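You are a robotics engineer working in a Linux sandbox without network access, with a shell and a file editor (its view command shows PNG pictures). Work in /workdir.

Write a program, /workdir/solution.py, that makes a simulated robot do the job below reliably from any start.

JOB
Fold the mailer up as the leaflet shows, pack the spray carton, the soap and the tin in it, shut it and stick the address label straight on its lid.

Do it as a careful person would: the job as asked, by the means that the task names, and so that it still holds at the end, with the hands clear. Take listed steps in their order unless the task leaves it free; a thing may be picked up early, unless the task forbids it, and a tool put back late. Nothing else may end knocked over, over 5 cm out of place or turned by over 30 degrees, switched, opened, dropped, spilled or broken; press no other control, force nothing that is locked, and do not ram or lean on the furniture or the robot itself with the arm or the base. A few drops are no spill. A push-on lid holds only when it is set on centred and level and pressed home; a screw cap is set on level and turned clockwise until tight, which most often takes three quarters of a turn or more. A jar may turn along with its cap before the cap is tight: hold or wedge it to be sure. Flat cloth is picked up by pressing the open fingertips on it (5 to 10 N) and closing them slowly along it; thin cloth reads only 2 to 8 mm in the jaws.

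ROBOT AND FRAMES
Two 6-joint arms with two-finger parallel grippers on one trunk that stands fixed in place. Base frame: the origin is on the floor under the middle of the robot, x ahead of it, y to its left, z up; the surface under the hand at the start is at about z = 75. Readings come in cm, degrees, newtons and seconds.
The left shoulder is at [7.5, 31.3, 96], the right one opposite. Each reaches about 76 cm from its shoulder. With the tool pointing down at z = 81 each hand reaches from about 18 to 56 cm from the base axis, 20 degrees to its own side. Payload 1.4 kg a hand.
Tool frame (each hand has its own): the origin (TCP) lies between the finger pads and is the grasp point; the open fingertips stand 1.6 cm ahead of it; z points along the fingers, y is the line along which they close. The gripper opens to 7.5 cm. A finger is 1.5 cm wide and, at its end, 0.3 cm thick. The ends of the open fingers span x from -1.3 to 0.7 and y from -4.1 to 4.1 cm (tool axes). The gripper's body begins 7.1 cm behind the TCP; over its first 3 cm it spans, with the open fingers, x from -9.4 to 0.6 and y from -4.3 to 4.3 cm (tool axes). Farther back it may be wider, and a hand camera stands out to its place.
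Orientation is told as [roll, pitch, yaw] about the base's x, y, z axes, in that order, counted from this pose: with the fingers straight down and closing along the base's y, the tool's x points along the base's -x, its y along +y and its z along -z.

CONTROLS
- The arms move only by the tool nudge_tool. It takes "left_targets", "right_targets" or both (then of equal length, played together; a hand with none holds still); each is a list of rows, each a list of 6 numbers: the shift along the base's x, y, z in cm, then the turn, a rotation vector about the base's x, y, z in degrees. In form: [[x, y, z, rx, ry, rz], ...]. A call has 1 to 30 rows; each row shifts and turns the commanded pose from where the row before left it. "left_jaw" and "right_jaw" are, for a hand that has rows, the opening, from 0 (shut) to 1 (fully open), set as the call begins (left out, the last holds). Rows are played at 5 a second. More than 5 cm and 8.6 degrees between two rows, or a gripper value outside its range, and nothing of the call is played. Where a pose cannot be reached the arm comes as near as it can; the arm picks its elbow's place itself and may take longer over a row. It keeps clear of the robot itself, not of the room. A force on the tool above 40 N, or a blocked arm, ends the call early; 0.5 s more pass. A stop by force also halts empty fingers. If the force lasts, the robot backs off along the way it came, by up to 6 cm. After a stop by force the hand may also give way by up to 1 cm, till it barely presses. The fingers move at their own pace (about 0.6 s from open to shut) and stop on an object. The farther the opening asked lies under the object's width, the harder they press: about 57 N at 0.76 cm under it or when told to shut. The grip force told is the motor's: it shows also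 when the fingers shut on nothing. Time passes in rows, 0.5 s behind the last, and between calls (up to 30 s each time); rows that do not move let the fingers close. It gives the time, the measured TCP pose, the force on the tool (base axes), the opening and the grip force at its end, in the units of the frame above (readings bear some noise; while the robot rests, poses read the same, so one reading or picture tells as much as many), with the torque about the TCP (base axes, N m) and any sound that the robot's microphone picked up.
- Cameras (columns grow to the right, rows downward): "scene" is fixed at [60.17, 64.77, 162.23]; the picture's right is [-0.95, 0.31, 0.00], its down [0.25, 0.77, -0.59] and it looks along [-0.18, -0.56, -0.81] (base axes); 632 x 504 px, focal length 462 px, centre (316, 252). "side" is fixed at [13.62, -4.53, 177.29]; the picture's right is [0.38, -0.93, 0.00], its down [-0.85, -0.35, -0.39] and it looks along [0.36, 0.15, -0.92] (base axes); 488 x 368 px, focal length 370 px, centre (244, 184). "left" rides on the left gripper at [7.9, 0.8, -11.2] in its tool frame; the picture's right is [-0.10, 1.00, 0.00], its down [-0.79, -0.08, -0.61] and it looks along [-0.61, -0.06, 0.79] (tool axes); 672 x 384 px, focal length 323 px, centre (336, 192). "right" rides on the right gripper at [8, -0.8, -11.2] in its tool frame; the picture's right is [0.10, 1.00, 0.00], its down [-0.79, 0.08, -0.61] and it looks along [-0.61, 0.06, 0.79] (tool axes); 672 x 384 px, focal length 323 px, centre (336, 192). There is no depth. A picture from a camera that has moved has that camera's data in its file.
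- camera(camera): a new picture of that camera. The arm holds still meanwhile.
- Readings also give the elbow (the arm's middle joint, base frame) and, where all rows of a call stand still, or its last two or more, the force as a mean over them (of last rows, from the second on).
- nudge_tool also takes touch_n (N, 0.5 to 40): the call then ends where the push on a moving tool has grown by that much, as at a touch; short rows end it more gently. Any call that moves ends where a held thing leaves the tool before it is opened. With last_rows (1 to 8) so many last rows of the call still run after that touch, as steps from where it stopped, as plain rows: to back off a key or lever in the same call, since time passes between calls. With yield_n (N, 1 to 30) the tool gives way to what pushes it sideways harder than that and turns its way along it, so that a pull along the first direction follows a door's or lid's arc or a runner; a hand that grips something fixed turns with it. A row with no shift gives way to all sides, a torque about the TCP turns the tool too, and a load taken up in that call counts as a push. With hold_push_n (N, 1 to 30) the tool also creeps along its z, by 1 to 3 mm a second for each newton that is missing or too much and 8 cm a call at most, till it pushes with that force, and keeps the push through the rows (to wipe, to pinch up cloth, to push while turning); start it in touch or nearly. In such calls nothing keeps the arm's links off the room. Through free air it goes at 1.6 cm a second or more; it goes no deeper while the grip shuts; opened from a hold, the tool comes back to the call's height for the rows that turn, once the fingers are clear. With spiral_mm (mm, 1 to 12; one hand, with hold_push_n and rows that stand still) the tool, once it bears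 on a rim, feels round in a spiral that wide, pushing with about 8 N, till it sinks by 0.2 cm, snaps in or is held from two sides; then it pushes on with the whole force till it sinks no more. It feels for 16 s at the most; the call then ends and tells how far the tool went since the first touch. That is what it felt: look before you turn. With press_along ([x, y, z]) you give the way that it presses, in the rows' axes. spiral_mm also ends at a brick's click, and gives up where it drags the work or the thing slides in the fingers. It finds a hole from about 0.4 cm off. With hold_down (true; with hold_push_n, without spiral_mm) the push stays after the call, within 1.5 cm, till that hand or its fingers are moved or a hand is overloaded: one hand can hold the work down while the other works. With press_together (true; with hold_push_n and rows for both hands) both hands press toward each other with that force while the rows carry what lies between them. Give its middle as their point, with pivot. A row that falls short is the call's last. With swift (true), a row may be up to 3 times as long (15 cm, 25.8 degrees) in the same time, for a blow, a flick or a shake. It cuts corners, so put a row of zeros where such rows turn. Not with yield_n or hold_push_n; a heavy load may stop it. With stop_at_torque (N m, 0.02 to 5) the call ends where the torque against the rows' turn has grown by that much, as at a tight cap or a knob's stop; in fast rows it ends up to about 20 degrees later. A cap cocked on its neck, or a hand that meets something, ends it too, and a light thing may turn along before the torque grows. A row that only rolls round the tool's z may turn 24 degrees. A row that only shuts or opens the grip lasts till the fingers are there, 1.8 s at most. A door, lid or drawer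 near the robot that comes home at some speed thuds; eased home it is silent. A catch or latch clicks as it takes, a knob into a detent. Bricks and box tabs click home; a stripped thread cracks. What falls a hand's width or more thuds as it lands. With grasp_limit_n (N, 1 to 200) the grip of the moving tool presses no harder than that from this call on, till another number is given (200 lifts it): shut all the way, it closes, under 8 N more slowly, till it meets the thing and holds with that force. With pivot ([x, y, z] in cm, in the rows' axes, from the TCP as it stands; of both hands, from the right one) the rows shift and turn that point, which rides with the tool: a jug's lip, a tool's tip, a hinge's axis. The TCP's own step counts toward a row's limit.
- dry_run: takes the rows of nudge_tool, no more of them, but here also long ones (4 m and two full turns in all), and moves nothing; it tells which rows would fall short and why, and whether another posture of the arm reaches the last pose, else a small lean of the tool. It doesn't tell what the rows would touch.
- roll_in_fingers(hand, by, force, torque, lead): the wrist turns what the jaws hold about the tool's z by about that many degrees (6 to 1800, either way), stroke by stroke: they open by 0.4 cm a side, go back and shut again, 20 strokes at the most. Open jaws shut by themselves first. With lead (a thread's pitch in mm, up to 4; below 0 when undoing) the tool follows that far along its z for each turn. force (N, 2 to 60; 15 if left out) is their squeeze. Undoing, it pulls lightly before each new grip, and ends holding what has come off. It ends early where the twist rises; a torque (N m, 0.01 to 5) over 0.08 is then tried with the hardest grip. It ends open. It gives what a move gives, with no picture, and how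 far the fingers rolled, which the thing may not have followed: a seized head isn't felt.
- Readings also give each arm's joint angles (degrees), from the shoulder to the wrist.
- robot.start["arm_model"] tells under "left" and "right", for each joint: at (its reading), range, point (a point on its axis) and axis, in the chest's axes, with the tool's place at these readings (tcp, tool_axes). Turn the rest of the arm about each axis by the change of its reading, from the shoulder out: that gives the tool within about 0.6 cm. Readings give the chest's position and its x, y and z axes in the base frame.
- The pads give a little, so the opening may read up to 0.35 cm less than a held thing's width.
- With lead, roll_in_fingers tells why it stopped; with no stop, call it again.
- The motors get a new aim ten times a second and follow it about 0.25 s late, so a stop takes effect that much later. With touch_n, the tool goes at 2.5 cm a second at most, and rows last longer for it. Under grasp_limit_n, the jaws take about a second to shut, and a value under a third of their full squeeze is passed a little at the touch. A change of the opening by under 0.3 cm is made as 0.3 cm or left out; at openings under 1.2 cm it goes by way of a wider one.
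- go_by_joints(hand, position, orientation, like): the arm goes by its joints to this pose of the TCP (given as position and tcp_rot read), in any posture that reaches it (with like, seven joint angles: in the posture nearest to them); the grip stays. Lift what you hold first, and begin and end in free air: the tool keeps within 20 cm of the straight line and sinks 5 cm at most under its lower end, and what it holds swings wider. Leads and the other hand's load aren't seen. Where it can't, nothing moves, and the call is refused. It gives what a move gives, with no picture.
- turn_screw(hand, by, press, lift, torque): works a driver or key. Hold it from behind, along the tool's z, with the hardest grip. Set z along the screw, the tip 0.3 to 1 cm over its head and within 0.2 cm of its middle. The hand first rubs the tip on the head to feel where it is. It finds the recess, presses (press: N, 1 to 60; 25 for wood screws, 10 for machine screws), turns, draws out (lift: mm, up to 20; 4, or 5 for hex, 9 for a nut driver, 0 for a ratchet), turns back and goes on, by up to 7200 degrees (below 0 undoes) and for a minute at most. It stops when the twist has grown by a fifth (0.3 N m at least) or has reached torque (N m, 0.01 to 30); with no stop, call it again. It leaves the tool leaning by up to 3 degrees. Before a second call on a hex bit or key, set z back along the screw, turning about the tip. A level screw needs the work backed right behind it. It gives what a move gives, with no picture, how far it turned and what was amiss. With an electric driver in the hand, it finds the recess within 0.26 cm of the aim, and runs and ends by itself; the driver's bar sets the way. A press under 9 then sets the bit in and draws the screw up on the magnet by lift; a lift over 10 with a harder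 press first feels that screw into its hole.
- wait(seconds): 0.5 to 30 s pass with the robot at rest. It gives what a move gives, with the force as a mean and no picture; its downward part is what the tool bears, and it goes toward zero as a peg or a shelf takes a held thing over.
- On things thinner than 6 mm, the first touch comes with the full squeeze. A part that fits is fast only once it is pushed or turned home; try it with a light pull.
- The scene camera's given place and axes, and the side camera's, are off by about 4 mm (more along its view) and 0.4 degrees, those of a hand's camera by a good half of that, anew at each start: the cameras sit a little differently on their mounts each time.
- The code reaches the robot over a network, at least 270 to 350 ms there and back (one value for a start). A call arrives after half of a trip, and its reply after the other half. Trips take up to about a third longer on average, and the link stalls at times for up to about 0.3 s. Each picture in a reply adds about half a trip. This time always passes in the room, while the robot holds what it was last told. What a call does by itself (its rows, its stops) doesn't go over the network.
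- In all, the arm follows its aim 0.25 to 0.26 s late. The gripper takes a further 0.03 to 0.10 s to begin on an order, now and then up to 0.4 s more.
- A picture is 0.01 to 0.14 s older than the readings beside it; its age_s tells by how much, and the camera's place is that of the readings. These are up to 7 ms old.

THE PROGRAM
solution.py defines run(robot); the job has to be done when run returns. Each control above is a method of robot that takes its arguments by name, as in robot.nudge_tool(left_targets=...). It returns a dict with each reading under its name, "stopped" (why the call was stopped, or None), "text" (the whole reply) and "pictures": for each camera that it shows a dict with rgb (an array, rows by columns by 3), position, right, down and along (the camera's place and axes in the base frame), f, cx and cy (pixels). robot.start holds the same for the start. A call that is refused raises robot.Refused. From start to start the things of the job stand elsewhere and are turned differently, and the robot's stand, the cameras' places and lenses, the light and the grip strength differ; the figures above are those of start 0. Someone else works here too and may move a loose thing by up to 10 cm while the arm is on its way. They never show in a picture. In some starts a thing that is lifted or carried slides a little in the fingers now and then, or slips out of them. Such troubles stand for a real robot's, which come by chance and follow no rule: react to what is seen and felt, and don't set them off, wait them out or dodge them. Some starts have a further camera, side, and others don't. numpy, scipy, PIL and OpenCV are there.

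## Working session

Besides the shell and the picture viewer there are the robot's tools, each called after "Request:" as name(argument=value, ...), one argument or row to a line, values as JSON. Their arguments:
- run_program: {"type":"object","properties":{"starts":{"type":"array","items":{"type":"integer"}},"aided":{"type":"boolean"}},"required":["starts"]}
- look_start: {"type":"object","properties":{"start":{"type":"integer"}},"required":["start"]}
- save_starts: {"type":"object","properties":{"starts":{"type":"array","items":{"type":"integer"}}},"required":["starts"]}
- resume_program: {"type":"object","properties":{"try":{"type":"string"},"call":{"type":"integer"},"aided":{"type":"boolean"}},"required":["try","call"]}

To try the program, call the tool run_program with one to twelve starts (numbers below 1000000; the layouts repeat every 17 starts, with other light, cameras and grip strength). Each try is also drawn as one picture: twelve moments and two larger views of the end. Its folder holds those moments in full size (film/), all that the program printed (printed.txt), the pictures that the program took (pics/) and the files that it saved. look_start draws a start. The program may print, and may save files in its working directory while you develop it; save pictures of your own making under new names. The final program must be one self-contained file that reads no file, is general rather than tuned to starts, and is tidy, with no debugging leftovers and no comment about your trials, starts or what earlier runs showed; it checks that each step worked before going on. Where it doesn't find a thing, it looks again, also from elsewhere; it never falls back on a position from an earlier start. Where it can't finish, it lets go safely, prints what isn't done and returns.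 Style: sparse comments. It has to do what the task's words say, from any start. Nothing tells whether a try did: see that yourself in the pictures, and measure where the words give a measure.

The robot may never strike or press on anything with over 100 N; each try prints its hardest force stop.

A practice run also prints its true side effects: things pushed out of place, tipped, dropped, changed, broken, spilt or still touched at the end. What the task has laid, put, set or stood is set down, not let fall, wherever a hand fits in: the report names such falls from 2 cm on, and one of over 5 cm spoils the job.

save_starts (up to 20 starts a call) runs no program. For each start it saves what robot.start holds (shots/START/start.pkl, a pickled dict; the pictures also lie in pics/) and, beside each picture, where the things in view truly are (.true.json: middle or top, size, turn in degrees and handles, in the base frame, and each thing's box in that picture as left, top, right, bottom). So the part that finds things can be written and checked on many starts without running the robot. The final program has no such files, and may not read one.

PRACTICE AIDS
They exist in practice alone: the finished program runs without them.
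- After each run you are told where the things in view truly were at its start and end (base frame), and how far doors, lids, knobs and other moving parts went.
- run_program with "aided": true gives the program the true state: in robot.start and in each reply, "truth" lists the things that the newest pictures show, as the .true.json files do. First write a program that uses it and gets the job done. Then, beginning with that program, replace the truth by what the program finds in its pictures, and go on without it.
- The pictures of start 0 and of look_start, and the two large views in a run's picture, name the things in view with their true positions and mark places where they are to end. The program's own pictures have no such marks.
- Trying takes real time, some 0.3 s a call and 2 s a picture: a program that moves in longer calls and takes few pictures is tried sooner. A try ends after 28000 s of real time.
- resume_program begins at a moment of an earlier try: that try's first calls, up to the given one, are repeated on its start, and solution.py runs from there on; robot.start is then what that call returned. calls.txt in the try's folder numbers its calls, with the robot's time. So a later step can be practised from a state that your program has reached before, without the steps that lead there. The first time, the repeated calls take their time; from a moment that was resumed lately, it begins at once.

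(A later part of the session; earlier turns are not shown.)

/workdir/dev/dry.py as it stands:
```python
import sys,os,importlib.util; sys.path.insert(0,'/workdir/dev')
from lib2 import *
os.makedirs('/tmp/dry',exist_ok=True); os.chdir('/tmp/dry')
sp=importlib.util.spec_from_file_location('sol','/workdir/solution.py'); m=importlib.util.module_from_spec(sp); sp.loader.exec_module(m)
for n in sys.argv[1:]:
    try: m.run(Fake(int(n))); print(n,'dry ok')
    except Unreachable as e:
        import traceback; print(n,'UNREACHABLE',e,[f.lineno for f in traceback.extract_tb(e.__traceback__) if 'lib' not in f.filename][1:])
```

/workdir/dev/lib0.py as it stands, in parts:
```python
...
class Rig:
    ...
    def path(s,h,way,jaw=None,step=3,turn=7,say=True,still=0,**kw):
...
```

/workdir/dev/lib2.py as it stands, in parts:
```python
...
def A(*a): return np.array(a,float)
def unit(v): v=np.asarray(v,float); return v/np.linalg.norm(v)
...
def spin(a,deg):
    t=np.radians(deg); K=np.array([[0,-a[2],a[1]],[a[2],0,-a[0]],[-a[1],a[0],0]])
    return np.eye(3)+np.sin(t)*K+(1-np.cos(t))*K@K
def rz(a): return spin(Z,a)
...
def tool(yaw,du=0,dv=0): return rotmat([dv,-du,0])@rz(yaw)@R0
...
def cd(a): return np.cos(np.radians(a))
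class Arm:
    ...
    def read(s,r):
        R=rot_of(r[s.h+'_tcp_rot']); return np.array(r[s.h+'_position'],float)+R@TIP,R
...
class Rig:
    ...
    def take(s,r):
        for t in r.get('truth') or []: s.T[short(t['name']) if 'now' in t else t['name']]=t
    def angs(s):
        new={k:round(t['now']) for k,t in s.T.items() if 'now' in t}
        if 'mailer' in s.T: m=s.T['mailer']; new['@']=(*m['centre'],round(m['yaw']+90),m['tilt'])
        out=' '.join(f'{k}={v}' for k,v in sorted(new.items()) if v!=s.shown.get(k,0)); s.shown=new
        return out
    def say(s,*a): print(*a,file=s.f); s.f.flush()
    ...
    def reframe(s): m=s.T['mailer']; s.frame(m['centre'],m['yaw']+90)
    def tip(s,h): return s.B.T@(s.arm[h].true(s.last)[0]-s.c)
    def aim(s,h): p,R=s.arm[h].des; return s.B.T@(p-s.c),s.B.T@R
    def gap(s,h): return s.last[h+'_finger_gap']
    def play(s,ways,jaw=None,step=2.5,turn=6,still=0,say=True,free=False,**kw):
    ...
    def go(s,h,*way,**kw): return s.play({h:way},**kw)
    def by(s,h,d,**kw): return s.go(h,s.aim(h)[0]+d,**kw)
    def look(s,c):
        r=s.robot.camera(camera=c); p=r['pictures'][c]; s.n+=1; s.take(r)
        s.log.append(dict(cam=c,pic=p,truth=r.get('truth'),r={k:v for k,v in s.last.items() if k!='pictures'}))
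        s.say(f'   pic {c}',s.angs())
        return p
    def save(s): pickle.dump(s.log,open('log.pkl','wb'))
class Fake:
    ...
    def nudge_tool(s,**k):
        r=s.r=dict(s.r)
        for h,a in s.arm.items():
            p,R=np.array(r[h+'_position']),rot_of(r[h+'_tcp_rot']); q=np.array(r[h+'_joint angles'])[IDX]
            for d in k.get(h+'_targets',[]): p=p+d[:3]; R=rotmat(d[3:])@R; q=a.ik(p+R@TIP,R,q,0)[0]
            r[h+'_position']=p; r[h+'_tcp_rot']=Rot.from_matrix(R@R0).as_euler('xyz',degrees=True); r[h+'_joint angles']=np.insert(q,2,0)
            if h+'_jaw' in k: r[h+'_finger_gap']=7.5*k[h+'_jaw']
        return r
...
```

```bash
cd /workdir; for d in $(ls -dt runs/*|head -2); do echo $d; grep -E '^T|!!|unre' $d/o.txt | cut -c1-130; done
```

```text
runs/025_start16
T lbe 0 5 6 3 0.3 [-0.3 -0.  -0.5  0.8  6.  -1.3] 1 @=(37.0, 6.9, 75.2, 1, 0) lbea=20
T lbe 15 5 6 6 0.3 [-0.1 -0.1 -0.4  0.2  5.9 -1.6] 1 lbea=17
T lbe 0 11 6 6 0.3 [ 0.4 -0.1 -0.7  0.6  4.9 -1.2] 0 lbea=24
T lbe 15 11 6 3 0.3 [-0.4  0.  -0.6  0.3  5.1 -0.9] 1 lbea=21
T lbe 0 5 10 6 0.3 [-0.5 -0.1 -1.1  1.2  7.1  0.8] 1 lbea=32
T lbe 15 5 10 3 0.3 [-0.5 -0.  -0.9  0.8  8.9  1.1] 1 lbea=26
T lbe 0 11 10 3 0.3 [-0.7  0.1 -3.6  2.1  3.2  0.7] 0 lbea=66
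T lbe 15 11 10 6 0.3 [-1.   0.1 -4.6  0.9  1.  -3. ] 0 lbea=74
T rbe 0 5 6 3 0.3 [-0.6  0.1 -0.8  1.   6.  -0.8] 1 @=(37.1, 6.9, 75.2, 1, 0) lbea=38 rbea=21
T rbe 15 5 6 6 0.3 [-0.6  0.1 -3.5  1.6 -0.1 -1.5] 0 rbea=6
T rbe 0 11 6 6 0.3 [ 0.2 -0.  -0.9  0.9  1.4 -1.5] 0 rbea=24
T rbe 15 11 6 3 0.3 [-0.   0.1 -0.8  0.4  5.1 -1.6] 1 rbea=20
T rbe 0 5 10 6 0.3 [-0.7  0.1 -1.6  2.   1.7  3.1] 0 rbea=38
T rbe 15 5 10 3 0.3 [-0.8  0.2 -1.2  1.2  9.   0.8] 1 rbea=26
T rbe 0 11 10 3 0.3 [-0.8  0.2 -3.7  2.7  3.7  1.2] 0 rbea=67
T rbe 15 11 10 6 0.3 [-1.2  0.2 -4.4  2.7  3.6  3.6] 0 rbea=74
T fw 0 5 6 3 0.3 [ 0.  -0.  -3.4  1.3 -0.6 -1.6] 0 @=(37.4, 7.1, 75.1, 0, 0)
T fw 15 5 6 6 0.3 [ 0.9  0.  -3.5  1.7  0.6 -0.9] 0 @=(37.6, 7.1, 75.1, -1, 0)
T fw 0 11 6 6 0.3 [ 0.2 -0.1 -1.9  0.6 -0.5 -4.1] 0 @=(37.8, 7.2, 75.1, -2, 0)
T fw 15 11 6 3 0.3 [ 1.  -0.  -3.5  1.7 -0.6 -2.2] 0 @=(37.9, 7.2, 75.1, -3, 0)
T fw 0 5 10 6 0.3 [-0.3 -0.1 -0.6  0.2  5.7 -5.2] 1 @=(38.3, 7.3, 75.1, -5, 0) fwa=11
T fw 15 5 10 3 0.3 [-0.1  0.2 -0.2  0.1  9.8 -5.7] 1 @=(38.5, 7.4, 75.1, -5, 0) fwa=8
T fw 0 11 10 3 0.3 [ 0.1 -0.  -0.1  0.1  9.  -4.2] 1 @=(38.6, 7.5, 75.1, -5, 0) fwa=10
T fw 15 11 10 6 0.3 [ 1.3 -0.  -0.2  0.   9.1 -3.9] 0 @=(38.7, 7.6, 75.1, -6, 0) fwa=8
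runs/025_start3
T lbe 0 5 6 3 0.3 [-0.1  0.1 -0.2  0.6  5.9 -1. ] 1 lbea=18
T lbe 15 5 6 6 0.3 [ 0.6 -0.2 -0.1  0.2  6.  -1.7] 1 
T lbe 0 11 6 6 0.3 [-0.1 -0.  -0.4  0.5  5.2 -2.1] 1 lbea=22
T lbe 15 11 6 3 0.3 [-0.1 -0.2 -0.4  0.3  5.  -1. ] 1 
T lbe 0 5 10 6 0.3 [-0.3  0.  -1.7  1.4  7.4 -0.2] 0 lbea=47
T lbe 15 5 10 3 0.3 [-4.5  0.3 -4.5  0.4  2.8 -3.9] 1 lbea=76
T lbe 0 11 10 3 0.3 [-4.7  0.3 -4.5  0.3  2.3 -4.3] 1 lbea=72
T lbe 15 11 10 6 0.3 [-3.  -0.  -4.4  0.6  2.3 -2.9] 0 lbea=76
T rbe 0 5 6 3 0.3 [-1.   0.1 -3.2  1.4 -0.5 -2.1] 0 
T rbe 15 5 6 6 0.3 [ 0.3  0.2 -1.   0.4  5.1 -2.1] 0 rbea=10
T rbe 0 11 6 6 0.3 [ 0.1 -0.1 -1.1  0.8  5.  -1.7] 0 rbea=18
T rbe 15 11 6 3 0.3 [-1.   0.4 -1.   0.7  3.3 -2.4] 1 rbea=15
T rbe 0 5 10 6 0.3 [-1.2 -0.  -1.4  1.1  7.2 -1.5] 1 rbea=23
T rbe 15 5 10 3 0.3 [-1.3  0.4 -1.5  1.1  7.6  0.6] 1 
T rbe 0 11 10 3 0.3 [-1.3  0.2 -4.   2.5  0.6 -0.2] 0 rbea=63
T rbe 15 11 10 6 0.3 [-2.7  0.5 -5.3  1.5  1.5 -4.8] 0 rbea=72
T fw 0 5 6 3 0.3 [-0.7  0.2 -3.3  1.4  0.  -2.3] 0 @=(38.3, 7.0, 75.1, 1, 0)
T fw 15 5 6 6 0.3 [ 0.8 -0.1 -3.9  1.6  1.6 -1.9] 0 
T fw 0 11 6 6 0.3 [ 0.8  0.  -3.3  1.4 -1.1 -2.9] 0 @=(38.4, 7.0, 75.1, 1, 0)
T fw 15 11 6 3 0.3 [-2.   0.6 -3.8  1.8 -0.3 -2.3] 0 
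T fw 0 5 10 6 0.3 [-0.7  0.1 -5.9  2.4 -2.4 -0.6] 0 @=(38.6, 7.1, 75.1, 0, 0) lowa=1
T fw 15 5 10 3 0.3 [-1.4  0.1 -6.6  2.8 -2.8 -2.2] 0 @=(39.2, 7.2, 75.1, -4, 0) lowa=0
T fw 0 11 10 3 0.3 [-0.8  0.1 -5.8  2.7  1.1 -2.6] 0 @=(39.5, 7.3, 75.1, -5, 0) lowa=1
T fw 15 11 10 6 0.3 [-4.6  1.6 -7.   3.9  0.8 -3.1] 0 @=(39.6, 7.3, 75.1, -6, 0) lowa=0
```

```bash
cd /workdir; cp dev/job.py dev/job_old.py; cat > dev/job.py <<'E'
import sys; sys.path.insert(0,'/workdir/dev')
from lib2 import *
H={1:'left',-1:'right'}; S={1:'l',-1:'r'}
def now(g,k,d=0): return g.T[k]['now'] if k in g.T else d
def torque(a,length,rest=None):
    return .068*length*(min(a,13+.43*(a-13)) if rest is None else a-rest)
def park(g,*sides,z=18):
    g.play({H[sg]:[(A(*g.aim(H[sg])[0][:2],max(g.aim(H[sg])[0][2],z-6)),None),(g.B.T@(A(27,sg*28+g.c[1]/2,75+z)-g.c),g.B.T@tool(0))] for sg in sides},step=4,turn=8,say=False)
def press(g,h,p,R,F=18,jaw=0,z=10):
    p=A(*p); g.go(h,(p+z*Z,R),p+1.3*Z,jaw=jaw,step=3,turn=8,say=False,free=True); g.go(h,p,(p,None,-F*Z),step=.7)
def leave(g,h,d=7):
    p,R=g.aim(h); g.go(h,p,p-R[:,2]*d,say=False)
def place(g,target,V=14):
    g.reframe(); c0=g.c.copy(); a0=np.degrees(np.arctan2(g.B[1,0],g.B[0,0])); P={sg:A(0,V*sg,.3) for sg in H}
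    R={s:g.B.T@tool(0,15,-s*(14-V)*2) for s in H}
    g.play({H[s]:[(P[s]+10*Z,R[s]),P[s]+1.3*Z] for s in H},jaw=0,step=3,say=False,free=True)
    g.play({H[s]:[P[s],(P[s],None,-8*Z)] for s in H},step=.7,say=False)
    d=g.B.T@(A(*target,75)-c0); n=6
    def at(s,t):
        Q=rz(-a0*t); way=Q@P[s]+d*t; v=rz(-a0*(t+.01))@P[s]+d*(t+.01)-way
        return way,R[s],-8*Z+3*v/(np.linalg.norm(v)+1e-3)
    g.play({H[s]:[at(s,k/n) for k in range(1,n+1)] for s in H},step=1,turn=3,still=1)
    g.play({H[s]:[at(s,1)[0],at(s,1)[0]+10*Z] for s in H}); g.reframe()
class Flap:
    GAP=5
    def __init__(s,u,v,L,length):
        s.sg=np.sign(v); s.hinge=A(u,v,.15); s.d=Y*s.sg; s.L=L; s.length=length; s.h=H[s.sg]
    def at(s,a,r,tilt,along=0,across=0,off=0,down=0):
        Q=spin(X*s.sg,a); T=spin(X*s.sg,-tilt)
        return s.hinge+Q@(s.d*r-Z*(.15+off))-T@s.d*s.GAP/2,T@tool(0,6),Q@(Z*across-s.d*along)-down*Z
    def lift(s,g,P=8.5):
        h,L=s.h,s.L
        for i in range(4):
            g.reframe()
            g.go(h,*[s.at(0,L+1.1,8,off=-z) for z in ((9,1.2) if i==0 else (2.5,1.2))],jaw=s.GAP,step=3,turn=8,free=True,say=False)
            g.go(h,s.at(0,L+1.1,8,down=4),s.at(0,L-.2,8,3.5,down=4),s.at(0,L,8,P,down=4),step=.5,still=1,say=False)
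            d0=(g.tip(h)-g.aim(h)[0])@s.d
            g.go(h,s.at(0,L,8,P,down=2),s.at(0,L,8,P),s.at(8,L,8,P,1),step=.2)
            d1=(g.tip(h)-g.aim(h)[0])@s.d; g.say('pick',round(d0,1),round(d1,1))
            if d1>-2.2: return True
            g.go(h,s.at(0,L,8,off=-2.5),say=False)
    def push(s,a,r): return torque(a,s.length)/r
def flaps(g,sg):
    h,o=H[sg],H[-sg]; g.reframe()
    press(g,o,(7,-sg*3.5,.3),tool(0,20,sg*30),20)
    f=Flap(1,17.1*sg,6.9,11); L=f.L; g.look(h)
    f.lift(g)
    g.go(h,f.at(20,L,10,7,2),f.at(35,L-.2,15,5,2.5),f.at(55,L-.5,18,3,3),f.at(75,L-1,18,1,3),step=.7)
    g.go(h,f.at(50,L-.5,18),f.at(35,L+1.5,15),f.at(50,L+4,10),step=1.5)
    f=Flap(8.5,9.48*sg,5.12,6.3); L=f.L
    f.lift(g)
    g.go(h,f.at(20,L,12,7,1.5),f.at(35,L-.1,22,4,2),f.at(50,L-.5,28,3,2.5),f.at(65,3.8,28,2,4),step=.7)
    g.go(h,*[f.at(a,3.8,np.interp(a,[90,150],[28,18]),0,f.push(a,3.8),.15) for a in np.linspace(80,172,8)],f.at(176,3.8,18,0,12,.15),step=1.2,still=3)
    g.go(h,*[f.at(a,r,20) for a,r in((172,3.8),(150,3.8),(120,4),(90,4.5),(80,8))],step=1.5)
    leave(g,o,9); g.look(h); park(g,1,-1)
def ear_pose(g,a,F=O,back=0,e=100):
    R=tool(0,np.interp(a,[0,90],[5,38])); Q=spin(Y,-a); arm=Q@A(3.7,0,3.6)
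    return (A(5.64,-9.48-3.6*cd(e),.15)+arm+R[:,2]*(1-back),R,F)
def grip_ear(g,a,force):
    h='right'
    g.go(h,ear_pose(g,a,back=9),ear_pose(g,a,back=4),jaw=4,step=4,turn=8,free=True,say=False); g.go(h,ear_pose(g,a),free=True,say=False,step=1.5); g.look(h)
    g.go(h,ear_pose(g,a),jaw=0,grasp_limit_n=force,still=3)
def back_wall(g):
    g.reframe(); press(g,'left',(1.5,3,.3),tool(0,30,-25),22); grip_ear(g,0,20)
    F=lambda a:spin(Y,-a)@unit(A(-3.6,0,3.7))*torque(a,19)/5.2-2*Z
    for b in (30,60,90): g.go('right',*[ear_pose(g,a,F(a)) for a in np.linspace(b-30,b,5)[1:]],step=1)
    g.go('right',*[ear_pose(g,a,F(90)*(a-45)/45) for a in(75,60,45)],step=1.5)
    g.go('right',ear_pose(g,45),jaw=4,grasp_limit_n=200,still=1,say=False); leave(g,'right'); leave(g,'left'); g.look('right'); park(g,1,-1)
def front_wall(g):
    h,o='left','right'; V=6; g.reframe(); b=now(g,'bwa',44)
    Ro=tool(90,0,28); W=lambda a,off=0:A(5.64,-4,.15)+spin(Y,-a)@A(5.5,0,.15+off)
    g.go(o,(W(b)+9*Z,tool(90,15,28)),W(b,.8),jaw=0,step=3,turn=8,free=True,say=False)
    g.go(o,W(b),W(b-18),step=.6)
    R=tool(-90,20,-15)
    g.go(h,(A(-14.5,V,12),tool(-90,0,-15)),A(-14.5,V,6),(A(-13,V,1.5),R),jaw=0,step=3,turn=8,free=True,say=False); g.look(h)
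    g.go(h,(-9.6,V,1),step=1)
    g.go(o,W(b,1),(A(3,-4,3),Ro),(3,-4,.7),step=1.5,say=False); g.go(o,((3,-4,.3),None,-26*Z),step=1)
    def P(a,r,dv,du,f=1):
        Q=spin(Y,a); return A(-5.64,V,.15)+Q@A(-r,0,-.35),tool(-90,du,-dv),Q@A(2*f,0,f*torque(a,19)/5.6)
    g.go(h,P(30,4.5,20,20),P(45,4.8,24,20),P(60,5,28,18),P(75,5.2,30,15),step=1)
    g.go(h,*[P(a,5.4,30,8) for a in(90,105,120)],step=1)
    g.go(h,*[P(a,5.4,30,0) for a in(135,150,160,172)],step=1,still=3)
    g.go(h,*[P(a,r,30,5,f) for a,r,f in((165,5.4,.7),(150,5.4,.5),(120,5.4,.2),(95,5.4,0),(80,6,0),(80,11,0))],step=1.5)
    leave(g,o,10); g.look(h); park(g,1,-1)
def front_ear(g,sg):
    h,o=H[sg],H[-sg]; g.reframe()
    Ro=tool(sg*90,0,sg*28); p=A(-5.7,-sg*4.5,4.3)
    g.go(o,(p-Ro[:,2]*8,Ro),p,jaw=5,step=3,turn=8,say=False,free=True)
    g.go(o,p,jaw=0,still=2,say=False); g.go(o,(p,None,-12*Z))
    R=tool(-sg*90,0,-sg*28); P=lambda u,v,z=4:A(u-3.9,sg*v,z)
    g.go(h,(P(-7.3,12.3,11),R),P(-7.3,12.3),jaw=7.5,step=3,turn=8,free=True); g.look(h)
    g.go(h,P(-3.5,12.3),P(-2.3,10.5),step=1)
    g.go(h,P(-2.4,7.2),step=1)
    g.go(h,P(-1.6,6.5),jaw=0,still=5,step=.3)
    g.go(h,P(-1.6,6.5),jaw=7.5,still=1); leave(g,h,8); g.look(h)
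    g.go(o,p,jaw=4,still=1,say=False); leave(g,o,8); park(g,1,-1); g.say(g.angs())
def stages(g,L):
    for f,*a in L:
        g.say('==',f.__name__,a,'after call',g.n)
        f(g,*a)
    g.look('scene'); g.save()
E
cat > solution.py <<'E'
import sys; sys.path.insert(0,'/workdir/dev')
from job import *
def run(robot):
    g=Rig(robot); g.reframe()
    stages(g,[(park,1,-1),(place,(36.5,7)),(flaps,1),(flaps,-1),(back_wall,),(front_wall,)])
E
AT=36.5,7 python3 dev/dry.py 3
```

```text
3 dry ok
```

Request:
run_program(
  starts=[3],
  aided=true,
)

```text
start 3: the program crashed; ended at 103 s after 41 calls; force stops 0; side effects: order box is still touched; picture: runs/026_start3/film.png
truly, at the start (base frame, cm): mailer middle [40.2, 9.3, 75.1], turned -89.0 degrees; spray carton middle [42.0, 47.9, 75.9], turned -149.0 degrees; mailer inside top [40.6, 9.3, 75.3], turned -89.0 degrees; soap middle [31.4, -19.2, 75.8], turned 57.0 degrees; tin middle [29.3, 31.5, 75.8], turned 24.0 degrees; address label middle [54.8, -23.6, 82.5], turned -67.0 degrees; mailer left front ear middle [30.9, 21.1, 75.1], turned to -0.0 degrees (shut 90.0, open 0.0); mailer right front ear middle [31.5, -2.9, 75.1], turned to -0.0 degrees (shut 90.0, open 0.0); mailer left outer wall middle [39.9, 22.6, 75.1], turned to -0.0 degrees (shut 90.0, open 0.0); mailer left wall top middle [39.8, 26.3, 75.1], turned to 0.0 degrees (shut 90.0, open 0.0); mailer left inner wall middle [39.7, 30.1, 75.1], turned to 0.0 degrees (shut 90.0, open 0.0); mailer front wall middle [31.1, 9.1, 75.1], turned to 0.0 degrees (shut 90.0, open 0.0); mailer right wall top middle [40.6, -7.8, 75.1], turned to 0.0 degrees (shut 90.0, open 0.0); mailer right outer wall middle [40.5, -4.0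, 75.1], turned to -0.0 degrees (shut 90.0, open 0.0); mailer right inner wall middle [40.6, -11.5, 75.1], turned to 0.0 degrees (shut 90.0, open 0.0); mailer left back ear middle [48.9, 21.5, 75.1], turned to 0.0 degrees (shut 90.0, open 0.0)
truly, at the end (base frame, cm): mailer middle [38.1, 8.2, 75.1], turned -89.0 degrees; spray carton middle [42.0, 47.9, 75.9], turned -149.0 degrees; mailer inside top [38.5, 8.2, 75.3], turned -89.0 degrees; soap middle [31.4, -19.2, 75.8], turned 57.0 degrees; tin middle [29.3, 31.5, 75.8], turned 24.0 degrees; address label middle [54.8, -23.6, 82.5], turned -67.0 degrees; mailer left outer wall middle [37.8, 21.5, 75.2], turned to 0.0 degrees (shut 90.0, open 0.0); mailer front wall middle [29.0, 8.0, 75.2], turned to 0.0 degrees (shut 90.0, open 0.0); mailer back wall middle [47.2, 8.4, 75.1], turned to 0.0 degrees (shut 90.0, open 0.0); mailer left front ear middle [28.9, 20.0, 75.2], turned to 0.0 degrees (shut 90.0, open 0.0); mailer left back ear middle [46.8, 20.4, 75.4], turned to 6.6 degrees (shut 90.0, open 0.0); mailer left wall top middle [37.7, 25.3, 75.2], turned to 10.0 degrees (shut 90.0, open 0.0); mailer right back ear middle [47.3, -0.8, 77.7], turned to 95.9 degrees (shut 90.0, open 0.0); mailer left inner wall middle [37.6, 28.5, 77.1], turned to 21.9 degrees (shut 90.0, open 0.0); mailer right outer wall middle [38.4, -5.1, 75.2], turned to 0.0 degrees (shut 90.0, open 0.0); mailer right front ear middle [29.4, -4.0, 75.2], turned to 0.0 degrees (shut 90.0, open 0.0)
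truly, parts that move: mailer left front ear turns from 90 (shut) to 0 (open) degrees: -0 at the start, -0 to -0 on the way, 0 at the end; mailer right front ear turns from 90 (shut) to 0 (open) degrees: -0 at the start, -0 to -0 on the way, 0 at the end; mailer left outer wall turns from 90 (shut) to 0 (open) degrees: -0 at the start, -0.1 to 2.4 on the way, 0 at the end; mailer left wall top turns from 90 (shut) to 0 (open) degrees: 0 at the start, 0 to 26.4 on the way, 10 at the end; mailer left inner wall turns from 90 (shut) to 0 (open) degrees: 0 at the start, 0 to 49.2 on the way, 21.9 at the end; mailer front wall turns from 90 (shut) to 0 (open) degrees: 0 at the start, 0 to 0 on the way, 0 at the end; mailer right wall top turns from 90 (shut) to 0 (open) degrees: 0 at the start, 0 to 42.9 on the way, 18.7 at the end; mailer right outer wall turns from 90 (shut) to 0 (open) degrees: -0 at the start, -0 to 11.2 on the way, 0 at the end
Traceback (most recent call last):
  File "solution.py", line 5, in run
    stages(g,[(park,1,-1),(place,(36.5,7)),(flaps,1),(flaps,-1),(back_wall,),(front_wall,)])
    ~~~~~~^^^^^^^^^^^^^^^^^^^^^^^^^^^^^^^^^^^^^^^^^^^^^^^^^^^^^^^^^^^^^^^^^^^^^^^^^^^^^^^^^^
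  File "/workdir/dev/job.py", line 100, in stages
    f(g,*a)
    ~^^^^^^
  File "/workdir/dev/job.py", line 64, in back_wall
    g.reframe(); press(g,'left',(1.5,3,.3),tool(0,30,-25),22); grip_ear(g,0,20)
                                                               ~~~~~~~~^^^^^^^^
  File "/workdir/dev/job.py", line 61, in grip_ear
    g.go(h,ear_pose(g,a,back=9),ear_pose(g,a,back=4),jaw=4,step=4,turn=8,free=True,say=False); g.go(h,ear_pose(g,a),free=True,say=False,step=1.5); g.look(h)
    ~~~~^^^^^^^^^^^^^^^^^^^^^^^^^^^^^^^^^^^^^^^^^^^^^^^^^^^^^^^^^^^^^^^^^^^^^^^^^^^^^^^^^^^^^
  File "/workdir/dev/lib2.py", line 112, in go
    def go(s,h,*way,**kw): return s.play({h:way},**kw)
                                  ~~~~~~^^^^^^^^^^^^^^
  File "/workdir/dev/lib2.py", line 95, in play
    rows={h:[arms[h].row(*P[min(j,len(P)-1)]) for j in range(n)] for h,P in plans.items()}
             ~~~~~~~~~~~^^^^^^^^^^^^^^^^^^^^^
  File "/workdir/dev/lib2.py", line 57, in row
    if e>.15: raise Unreachable(f'{s.h} {p} z{R[:,2]} q{q}')
              ^^^^^^^^^^^^^^^^^^^^^^^^^^^^^^^^^^^^^^^^^^^^^^
lib2.Unreachable: right [46.9  -0.5  86.72] z[ 0.09  0.   -1.  ] q[34.01 76.21  4.   86.   92.71 32.94]
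```

```bash
cd /workdir; head -c 6000 $(ls -dt runs/*|head -1)/o.txt; python3 dev/mont.py last 3 .6
```

```text
== park [1, -1] after call 0
== place [(36.5, 7)] after call 1
#4 l [-3.5 11.8  0.3] e [-0.1  0.2 -0.2] F [4 1 4] g 0.0 | @=(38.0, 8.0, 75.1, 1, 0)
#4 r [ -4.  -16.2   0.3] e [1.  0.7 0.3] F [5 2 7] g 0.0 | 
#5 l [-3.5 11.8 10.3] e [0.  0.2 0.1] F [-1  0 -2] g 0.0 | @=(38.0, 8.0, 75.2, 1, 0)
#5 r [ -4.  -16.2  10.3] e [ 0. -0.  0.] F [ 1  0 -2] g 0.0 | 
== flaps [1] after call 5
#7 r [ 7.  -3.5  0.3] e [-0.5 -0.1 -0.1] F [-3 -3 24] g 0.0 | @=(38.1, 8.2, 75.2, 1, 0)
   pic left 
#11 l [ 1.  21.5  1.3] e [-0.4 -0.3  0.3] F [-1  9 -1] g 5.08 | liwa=3 lowa=2 lwto=3
pick -0.3 -0.3
#12 l [ 1.  16.4  6.6] e [-0.3  0.1  0.8] F [-1  3  4] g 5.02 | liwa=49 lowa=0 lwto=26
#13 l [ 1.  21.8  8.8] e [-0.1 -0.4  0.3] F [ 3  1 -1] g 5.02 | liwa=22 lwto=10
#16 l [ 8.5 12.1  1.1] e [-0.6 -0.2  0.3] F [ 0  8 -1] g 5.08 | lbea=11
pick -0.1 -0.2
#17 l [8.5 9.  4.7] e [-0.4 -1.8  0.7] F [0 0 0] g 5.02 | lbea=6
#18 l [8.5 3.3 1.5] e [-1.6  0.  -0.8] F [-4  1 14] g 4.96 | lbea=7
#19 l [8.5 8.7 8.9] e [-0.1  0.2  0.2] F [ 3 -1 -2] g 5.02 | 
   pic left 
== flaps [-1] after call 22
#24 l [7.  3.5 0.3] e [-0.7  0.4 -0.8] F [-2  1 22] g 0.0 | @=(38.1, 8.2, 75.1, 1, 0)
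   pic right 
#28 r [  1.  -21.5   1.3] e [-0.4  0.8  0.5] F [ 0 -7 -2] g 5.05 | @=(38.1, 8.2, 75.2, 1, 0) riwa=2 rowa=2 rwto=3
pick -0.7 -0.8
#29 r [  1.  -16.4   6.6] e [-0.5  0.4  0.1] F [-4 -3  0] g 4.99 | riwa=12 rowa=11 rwto=43
#30 r [  1.  -21.8   8.8] e [-0.2  0.   0.2] F [-1 -1 -2] g 4.99 | riwa=1 rowa=0 rwto=19
#33 r [  8.5 -12.1   1.1] e [-0.3  1.1  0.7] F [ 1 -7 -2] g 5.05 | rbea=10
pick -1.0 -1.1
#34 r [ 8.5 -9.   4.7] e [-0.3 -0.9  0.4] F [ -3 -10   5] g 5.02 | rbea=44
#35 r [ 8.5 -3.3  1.5] e [-1.3  0.3 -0.1] F [-3 -3 14] g 4.96 | rbea=172
#36 r [ 8.5 -8.7  8.9] e [-0.  -0.2  0.4] F [-1  0 -2] g 4.99 | rbea=96
   pic right @=(38.1, 8.2, 75.1, 1, 0)
== back_wall [] after call 39
#41 l [1.5 3.  0.3] e [-1.1  0.7 -1. ] F [-1 -1 19] g 0.0 | 
/workdir/runs/026_start3 4
```

View /tmp/m.png

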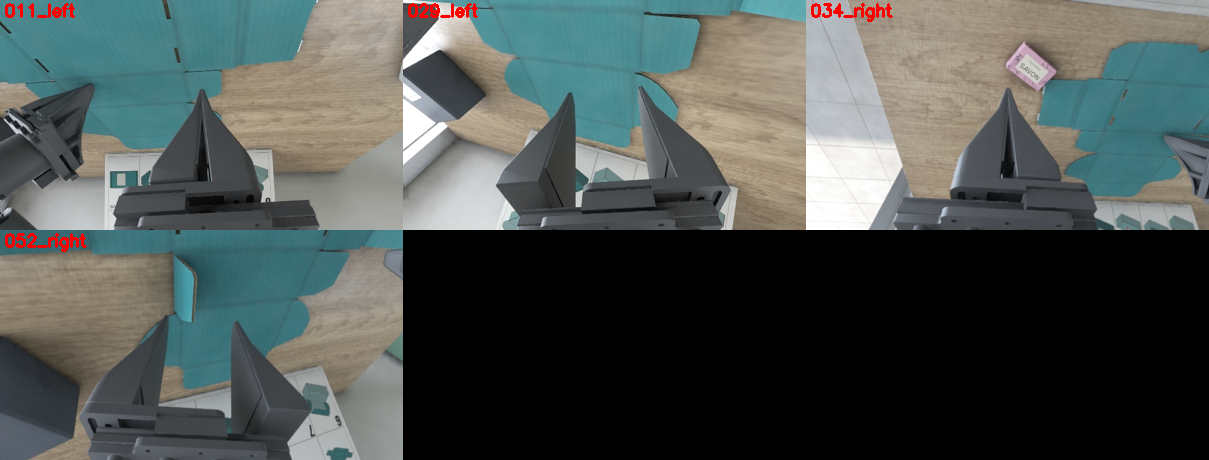

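```bash
cd /workdir; python3 - <<'E'
s=open('dev/job.py').read()
a=s.index("    f=Flap(1,17.1"); b=s.index("    g.go(h,*[f.at(a,3.8,np.interp")
s=s[:a]+"""    f=Flap(1,17.1*sg,6.9,11); L=f.L; g.look(h)
    f.lift(g)
    g.go(h,*[f.at(a,L,8,9,1.5) for a in(20,30,40,50,60)],step=.8)
    g.go(h,f.at(45,L,8,2),f.at(30,L+1,8),f.at(35,L+3,8),step=1.5)
    f=Flap(8.5,9.48*sg,5.12,6.3); L=f.L
    f.lift(g)
    g.go(h,*[f.at(a,L,8,9,1.5) for a in(18,28,38)],step=.6)
    g.go(h,f.at(25,L,8,3),f.at(15,L+1,8),f.at(3,L+1.3,28),f.at(0,L+.8,30,down=1),step=1)
    g.go(h,f.at(0,L-.6,30,2,down=1),f.at(15,L-1,30,2,1),*[f.at(a,3.8,30,1,f.push(a,3.8)) for a in(30,45,65)],step=.7)
"""+s[b:]
a=s.index("def ear_pose"); b=s.index("def front_wall")
s=s[:a]+"""def ear_pose(sg,a,F=O,back=0,e=97):
    R=tool(0,np.interp(a,[0,90],[10,38])); Q=spin(Y,-a); arm=Q@A(3.7,0,3.6)
    return (A(5.64,sg*(9.48+3.6*cd(e)),.15)+arm+R[:,2]*(1-back),R,F)
def grip_ear(g,sg,a,force):
    h=H[sg]
    g.go(h,ear_pose(sg,a,back=9),ear_pose(sg,a,back=4),jaw=4,step=4,turn=8,free=True,say=False); g.go(h,ear_pose(sg,a),free=True,say=False,step=1.5); g.look(h)
    g.go(h,ear_pose(sg,a),jaw=0,grasp_limit_n=force,still=3)
def back_wall(g,sg):
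    h,o=H[sg],H[-sg]
    g.reframe(); press(g,o,(1.5,-3*sg,.3),tool(0,30,25*sg),22); grip_ear(g,sg,0,20)
    F=lambda a:spin(Y,-a)@unit(A(-3.6,0,3.7))*torque(a,19)/5.2-2*Z
    for b in (30,60,90): g.go(h,*[ear_pose(sg,a,F(a)) for a in np.linspace(b-30,b,5)[1:]],step=1)
    g.go(h,*[ear_pose(sg,a,F(90)*(a-45)/45) for a in(75,60,45)],step=1.5)
    g.go(h,ear_pose(sg,45),jaw=4,grasp_limit_n=200,still=1,say=False); leave(g,h); leave(g,o); g.look(h); park(g,1,-1)
"""+s[b:]
open('dev/job.py','w').write(s)
E
sed -i 's/(back_wall,)/(back_wall,1)/' solution.py; AT=38,8 python3 dev/dry.py 3
```

```text
3 dry ok
```

Request:
run_program(
  starts=[3],
  aided=true,
)

```text
start 3: the program ran to its end; ended at 175 s after 73 calls; force stops 0; side effects: none; picture: runs/027_start3/film.png
truly, at the start (base frame, cm): mailer middle [40.2, 9.3, 75.1], turned -89.0 degrees; spray carton middle [42.0, 47.9, 75.9], turned -149.0 degrees; mailer inside top [40.6, 9.3, 75.3], turned -89.0 degrees; soap middle [31.4, -19.2, 75.8], turned 57.0 degrees; tin middle [29.3, 31.5, 75.8], turned 24.0 degrees; address label middle [54.8, -23.6, 82.5], turned -67.0 degrees; mailer left front ear middle [30.9, 21.1, 75.1], turned to -0.0 degrees (shut 90.0, open 0.0); mailer right front ear middle [31.5, -2.9, 75.1], turned to -0.0 degrees (shut 90.0, open 0.0); mailer left outer wall middle [39.9, 22.6, 75.1], turned to -0.0 degrees (shut 90.0, open 0.0); mailer left wall top middle [39.8, 26.3, 75.1], turned to 0.0 degrees (shut 90.0, open 0.0); mailer left inner wall middle [39.7, 30.1, 75.1], turned to 0.0 degrees (shut 90.0, open 0.0); mailer front wall middle [31.1, 9.1, 75.1], turned to 0.0 degrees (shut 90.0, open 0.0); mailer right wall top middle [40.6, -7.8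, 75.1], turned to 0.0 degrees (shut 90.0, open 0.0); mailer right outer wall middle [40.5, -4.0, 75.1], turned to -0.0 degrees (shut 90.0, open 0.0); mailer right inner wall middle [40.6, -11.5, 75.1], turned to 0.0 degrees (shut 90.0, open 0.0); mailer left back ear middle [48.9, 21.5, 75.1], turned to 0.0 degrees (shut 90.0, open 0.0)
truly, at the end (base frame, cm): mailer middle [39.2, 8.9, 75.8], turned -83.0 degrees; spray carton middle [42.0, 47.9, 75.9], turned -149.0 degrees; mailer inside top [39.6, 9.0, 75.9], turned -83.0 degrees; soap middle [31.4, -19.2, 75.8], turned 57.0 degrees; tin middle [29.3, 31.5, 75.8], turned 24.0 degrees; address label middle [54.8, -23.6, 82.5], turned -67.0 degrees; mailer left inner wall middle [36.7, 29.3, 77.0], turned to 19.7 degrees (shut 90.0, open 0.0); mailer left front ear middle [28.8, 19.7, 76.9], turned to 0.0 degrees (shut 90.0, open 0.0); mailer left wall top middle [37.0, 25.8, 75.8], turned to 0.6 degrees (shut 90.0, open 0.0); mailer left outer wall middle [37.5, 22.1, 75.8], turned to 0.0 degrees (shut 90.0, open 0.0); mailer right inner wall middle [42.0, -11.5, 77.0], turned to 12.7 degrees (shut 90.0, open 0.0); mailer right front ear middle [31.9, -4.2, 76.9], turned to 0.0 degrees (shut 90.0, open 0.0); mailer right wall top middle [41.4, -8.0, 75.9], turned to 6.1 degrees (shut 90.0, open 0.0); mailer left back ear middle [46.8, 19.4, 77.7], turned to 91.1 degrees (shut 90.0, open 0.0); mailer front wall middle [30.2, 7.7, 76.9], turned to 1.1 degrees (shut 90.0, open 0.0); mailer right outer wall middle [40.9, -4.3, 75.8], turned to 0.4 degrees (shut 90.0, open 0.0)
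truly, parts that move: mailer left front ear turns from 90 (shut) to 0 (open) degrees: -0 at the start, -0 to -0 on the way, 0 at the end; mailer right front ear turns from 90 (shut) to 0 (open) degrees: -0 at the start, -0 to -0 on the way, 0 at the end; mailer left outer wall turns from 90 (shut) to 0 (open) degrees: -0 at the start, -0.1 to 2.5 on the way, 0 at the end; mailer left wall top turns from 90 (shut) to 0 (open) degrees: 0 at the start, 0 to 13 on the way, 0.6 at the end; mailer left inner wall turns from 90 (shut) to 0 (open) degrees: 0 at the start, 0 to 47.2 on the way, 19.7 at the end; mailer front wall turns from 90 (shut) to 0 (open) degrees: 0 at the start, -0.2 to 1.2 on the way, 1.1 at the end; mailer right wall top turns from 90 (shut) to 0 (open) degrees: 0 at the start, 0 to 20.5 on the way, 6.1 at the end; mailer right outer wall turns from 90 (shut) to 0 (open) degrees: -0 at the start, -0 to 4 on the way, 0.4 at the end
```

```bash
cd /workdir; head -c 6000 $(ls -dt runs/*|head -1)/o.txt; python3 dev/mont.py last 3 .6 3:
```

```text
== park [1, -1] after call 0
== place [(36.5, 7)] after call 1
#4 l [-3.5 11.8  0.3] e [-0.1  0.2 -0.2] F [5 1 4] g 0.0 | @=(38.0, 8.0, 75.1, 1, 0)
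#4 r [ -4.  -16.2   0.3] e [1.  0.7 0.3] F [5 2 7] g 0.0 | 
#5 l [-3.5 11.8 10.3] e [-0.   0.1  0. ] F [-1  0 -2] g 0.0 | @=(37.9, 7.9, 75.2, 1, 0)
#5 r [ -4.  -16.2  10.3] e [0. 0. 0.] F [ 0 -1 -2] g 0.0 | 
== flaps [1] after call 5
#7 r [ 7.  -3.5  0.3] e [-0.4 -0.2 -0.1] F [-3 -2 26] g 0.0 | @=(38.0, 8.0, 75.2, 1, 0)
   pic left 
#11 l [ 1.  21.5  1.3] e [-0.3 -0.3  0.2] F [-1  8 -1] g 5.08 | liwa=2 lowa=2 lwto=2
pick -0.2 -0.3
#12 l [ 1.  18.2  6.4] e [-0.3 -0.  -0.2] F [-1  5  2] g 5.05 | liwa=47 lowa=0 lwto=13
#13 l [ 1.  22.8  6.1] e [-0.1 -0.2  0.1] F [ 0 -1 -2] g 5.02 | liwa=20 lwto=1
#16 l [ 8.5 12.1  1.1] e [-0.7 -0.2  0.2] F [ 0  8 -2] g 5.08 | lbea=10
pick -0.1 -0.2
#17 l [ 8.5 11.1  3.5] e [-0.7 -0.  -0.2] F [-2  8  1] g 5.05 | lbea=35
#18 l [ 8.5 13.2  1.2] e [ 0.1  0.4 -0.2] F [0 1 4] g 4.99 | lbea=13
#19 l [8.5 9.1 4.8] e [ 0.  -1.1  0.4] F [ 0  1 -2] g 5.02 | lbea=82
#20 l [8.5 3.3 1.5] e [-1.3 -0.3 -0.2] F [-1  1 15] g 4.96 | lbea=172
#21 l [8.5 8.7 8.9] e [-0.   0.1  0.2] F [ 5  0 -2] g 5.02 | lbea=96
   pic left 
== flaps [-1] after call 24
#26 l [7.  3.5 0.3] e [-0.8  0.4 -0.9] F [-1  1 22] g 0.0 | 
   pic right 
#30 r [  1.  -21.5   1.3] e [-0.4  0.8  0.2] F [ 0 -7 -3] g 5.05 | riwa=1 rowa=2 rwto=2
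pick -0.7 -0.8
#31 r [  1.  -18.2   6.4] e [-0.6  0.7 -0.7] F [-4 -7  1] g 5.02 | @=(38.0, 8.0, 75.1, 1, 0) riwa=33 rowa=4 rwto=20
#32 r [  1.  -22.8   6.1] e [ 0.  -0.2  0.3] F [ 0  1 -2] g 4.99 | @=(38.0, 8.0, 75.2, 1, 0) riwa=13 rowa=0 rwto=6
#35 r [  8.5 -12.1   1.1] e [-0.3  1.1  0.4] F [ 2 -4 -3] g 5.05 | rbea=7
pick -1.1 -1.1
#36 r [  8.5 -11.1   3.5] e [-0.4  0.9  0. ] F [-2 -7  2] g 5.05 | rbea=34
#37 r [  8.5 -13.2   1.2] e [ 0.1 -0.5  0.2] F [ 2 -1  5] g 4.99 | rbea=13
#38 r [ 8.5 -9.1  4.8] e [-0.2  1.2  0.8] F [ 4 -1 -2] g 4.99 | rbea=72
#39 r [ 8.5 -3.3  1.5] e [-1.   0.3 -0.1] F [ 2  1 15] g 4.96 | rbea=172
#40 r [ 8.5 -8.7  8.9] e [ 0.2 -0.2  0.5] F [ 0  1 -2] g 4.99 | rbea=96
   pic right @=(38.0, 8.0, 75.1, 1, 0)
== back_wall [1] after call 43
#45 r [ 1.5 -3.   0.3] e [-0.5 -0.2 -0.3] F [-1 -2 26] g 0.0 | @=(38.2, 8.3, 75.1, 1, 0)
   pic left 
#49 l [9.5 9.  2.8] e [-0.3  0.2 -0.4] F [-7  1  1] g 2.2 | 
#50 l [7.4 9.  4.2] e [-0.5  1.  -0.9] F [ 9  1 -3] g 0.26 | @=(38.2, 8.3, 75.1, 2, 0) bwa=8 lbea=90
#51 l [4.9 9.  4.3] e [-0.7  1.8 -1.1] F [11  1 -2] g 0.26 | @=(37.2, 8.5, 75.1, 8, 0) bwa=18
#52 l [2.7 9.  3.1] e [ 0.2  1.9 -0.2] F [9 3 8] g 0.26 | @=(37.0, 8.5, 75.1, 9, 0) bwa=30 lbea=89
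#53 l [6.1 9.  4.4] e [-1.5  1.8 -1.1] F [-4  3 -3] g 0.29 | @=(37.0, 8.5, 75.1, 8, 0) bwa=11 lbea=91
   pic left @=(37.1, 8.5, 76.0, 8, 9) bwa=9
== front_wall [] after call 58
#60 r [11.1 -4.  -0.6] e [ 0.2 -0.1  1.7] F [-4 -3  8] g 0.0 | @=(37.3, 8.6, 76.1, 9, 9)
   !! 61 ["left hand out of reach, approached as far as the arm can: row 15 (row 15: the arm would meet the robot's body; short by 0.6 cm and 3.0 degrees)"]
   pic left 
#63 l [-9.6  6.   1. ] e [-1.3  1.5 -0.8] F [-4  2  1] g 0.0 | @=(38.1, 9.3, 75.6, 6, 4) bwa=4
#65 r [ 3.  -4.   0.3] e [-0.7 -0.4 -0.7] F [-1 -1 28] g 0.0 | @=(39.1, 8.9, 75.1, 7, 0) bwa=6 fwa=1
#66 l [-7.3  6.   5.1] e [ 5.3 -0.5  2.9] F [-4  1  1] g 0.0 | 
#67 l [-3.2  6.   5. ] e [5.2 1.3 0.6] F [-3  1  0] g 0.0 | 
#68 l [-0.3  6.   1.2] e [ 0.2  2.8 -1.3] F [-4  4 20] g 0.0 | 
#69 l [-7.9  6.  10.9] e [-0.2  0.2 -0.4] F [ 0  1 -2] g 0.0 | 
   pic left @=(39.2, 8.9, 75.8, 7, 6) bwa=7
   pic scene 
/workdir/runs/027_start3 6
```

View /tmp/m.png

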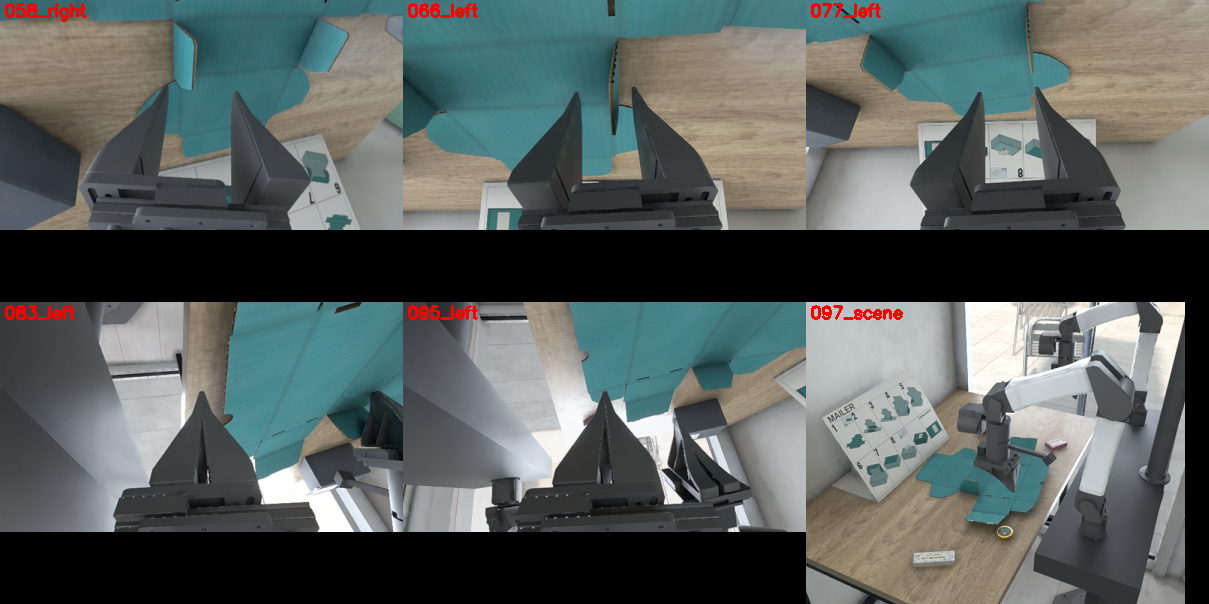

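```bash
cd /workdir; python3 - <<'E'
s=open('dev/lib2.py').read()
s=s.replace("    def by(s,","""    def grip(s,h,gap,force=200):
        for _ in range(2):
            was=s.gap(h)
            r=s.last=s.robot.nudge_tool(**{h+'_targets':[[0]*6],h+'_jaw':gap/7.5},grasp_limit_n=force); s.n+=1; s.take(r)
            if gap or r[h+'_grip_force']>.6*min(force,40) or abs(was-s.gap(h))<.1: break
        s.say(f'#{s.n} grip',h[0],s.gap(h),r[h+'_grip_force'],s.angs())
        return s.gap(h)
    def by(s,""")
open('dev/lib2.py','w').write(s)
s=open('dev/job.py').read()
s=s.replace("g.go(h,ear_pose(sg,a),jaw=0,grasp_limit_n=force,still=3)","g.grip(h,0,force)")
s=s.replace("np.interp(a,[0,90],[10,38])","np.interp(a,[0,45,90],[5,35,45])")
a=s.index("def back_wall"); b=s.index("def front_ear")
s=s[:a]+"""def ear_force(a,T,down):
    arm=spin(Y,-a)@A(3.7,0,3.6); n=unit(A(-arm[2],0,arm[0]))
    return n*(T+down*arm[0])/np.linalg.norm(arm)-down*Z
def back_wall(g,sg):
    h,o=H[sg],H[-sg]
    g.reframe(); press(g,o,(2,-1*sg,.3),tool(0,30,28*sg),24); grip_ear(g,sg,0,25)
    F=lambda a,k=1:ear_force(a,torque(a,19)*k,np.interp(a,[30,60],[0,10])*k)
    for b in (30,60,90): g.go(h,*[ear_pose(sg,a,F(a)) for a in np.linspace(b-30,b,5)[1:]],step=1)
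    g.go(h,*[ear_pose(sg,a,F(a,(a-45)/45)) for a in(75,60,45)],step=1.5)
    g.grip(h,4); leave(g,h); leave(g,o); g.look(h); park(g,1,-1)
def front_wall(g):
    h,o='left','right'; V=6; G=5; g.reframe(); b=now(g,'bwa',44)
    Ro=tool(90,0,28); W=lambda a,off=0:A(5.64,-4,.15)+spin(Y,-a)@A(6,0,.15+off)
    g.go(o,(W(b)+9*Z,tool(90,15,28)),W(b,.8),jaw=0,step=3,turn=8,free=True,say=False)
    g.go(o,W(b),W(b-15),step=.6)
    def pad(p,du,dv,F=O): R=tool(-90,du,-dv); return A(*p)+R[:,1]*G/2,R,F
    g.go(h,pad((-13.3,V,12),0,15),pad((-13.3,V,6),8,15),jaw=G,step=3,turn=8,free=True,say=False); g.look(h)
    g.go(h,pad((-12.6,V,2.3),12,15),pad((-10.7,V,2.3),20,15),step=1)
    g.go(o,W(b,1),(A(3,-4,3.5),Ro),(3,-4,1.2),step=1.5)
    g.play({o:[((3,-4,.3),None,-10*Z),((3,-4,.3),None,-26*Z)],h:[pad((-10.2,V,2.1),20,15,A(4,0,3))]},step=.25)
    def P(a,r,dv,du,f=1,along=1):
        Q=spin(Y,a); return pad(A(-5.64,V,.15)+Q@A(-r,0,-.2),du,dv,Q@A(along*f,0,f*torque(a,19)/np.interp(a,[60,90],[6.8,5.4])))
    def E(a,dv,du):
        Q=spin(Y,a); return pad(A(-5.64,V,.15)+Q@A(-6.86,0,-.15)+spin(Y,-du)@A(0,0,-1.7),du,dv,Q@A(2,0,torque(a,19)/6.8))
    g.go(h,E(45,20,20),E(55,24,20),E(65,28,20),step=1)
    g.go(h,*[P(a,5.3,30,12) for a in(75,90,105,120)],step=1)
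    g.go(h,*[P(a,5.3,30,8) for a in(135,150,160,172)],step=1,still=3)
    g.go(h,*[P(a,r,30,8,f) for a,r,f in((165,5.3,.7),(150,5.3,.5),(120,5.3,.2),(95,5.3,0),(80,6,0),(80,11,0))],step=1.5)
    leave(g,o,10); g.look(h); park(g,1,-1)
"""+s[b:]
open('dev/job.py','w').write(s)
E
AT=38,8 python3 dev/dry.py 3
cat > solution.py <<'E'
import sys; sys.path.insert(0,'/workdir/dev')
from job import *
def run(robot):
    g=Rig(robot); g.look('scene'); g.reframe()
    stages(g,[(back_wall,1),(front_wall,)])
E
sed -n 40,46p runs/027_start3/calls.txt | cut -c1-150
```

```text
3 dry ok
40 99.6 s nudge_tool
41 102.6 s nudge_tool
42 103.0 s camera
43 105.8 s nudge_tool
44 109.5 s nudge_tool
45 112.3 s nudge_tool
46 115.0 s nudge_tool
```

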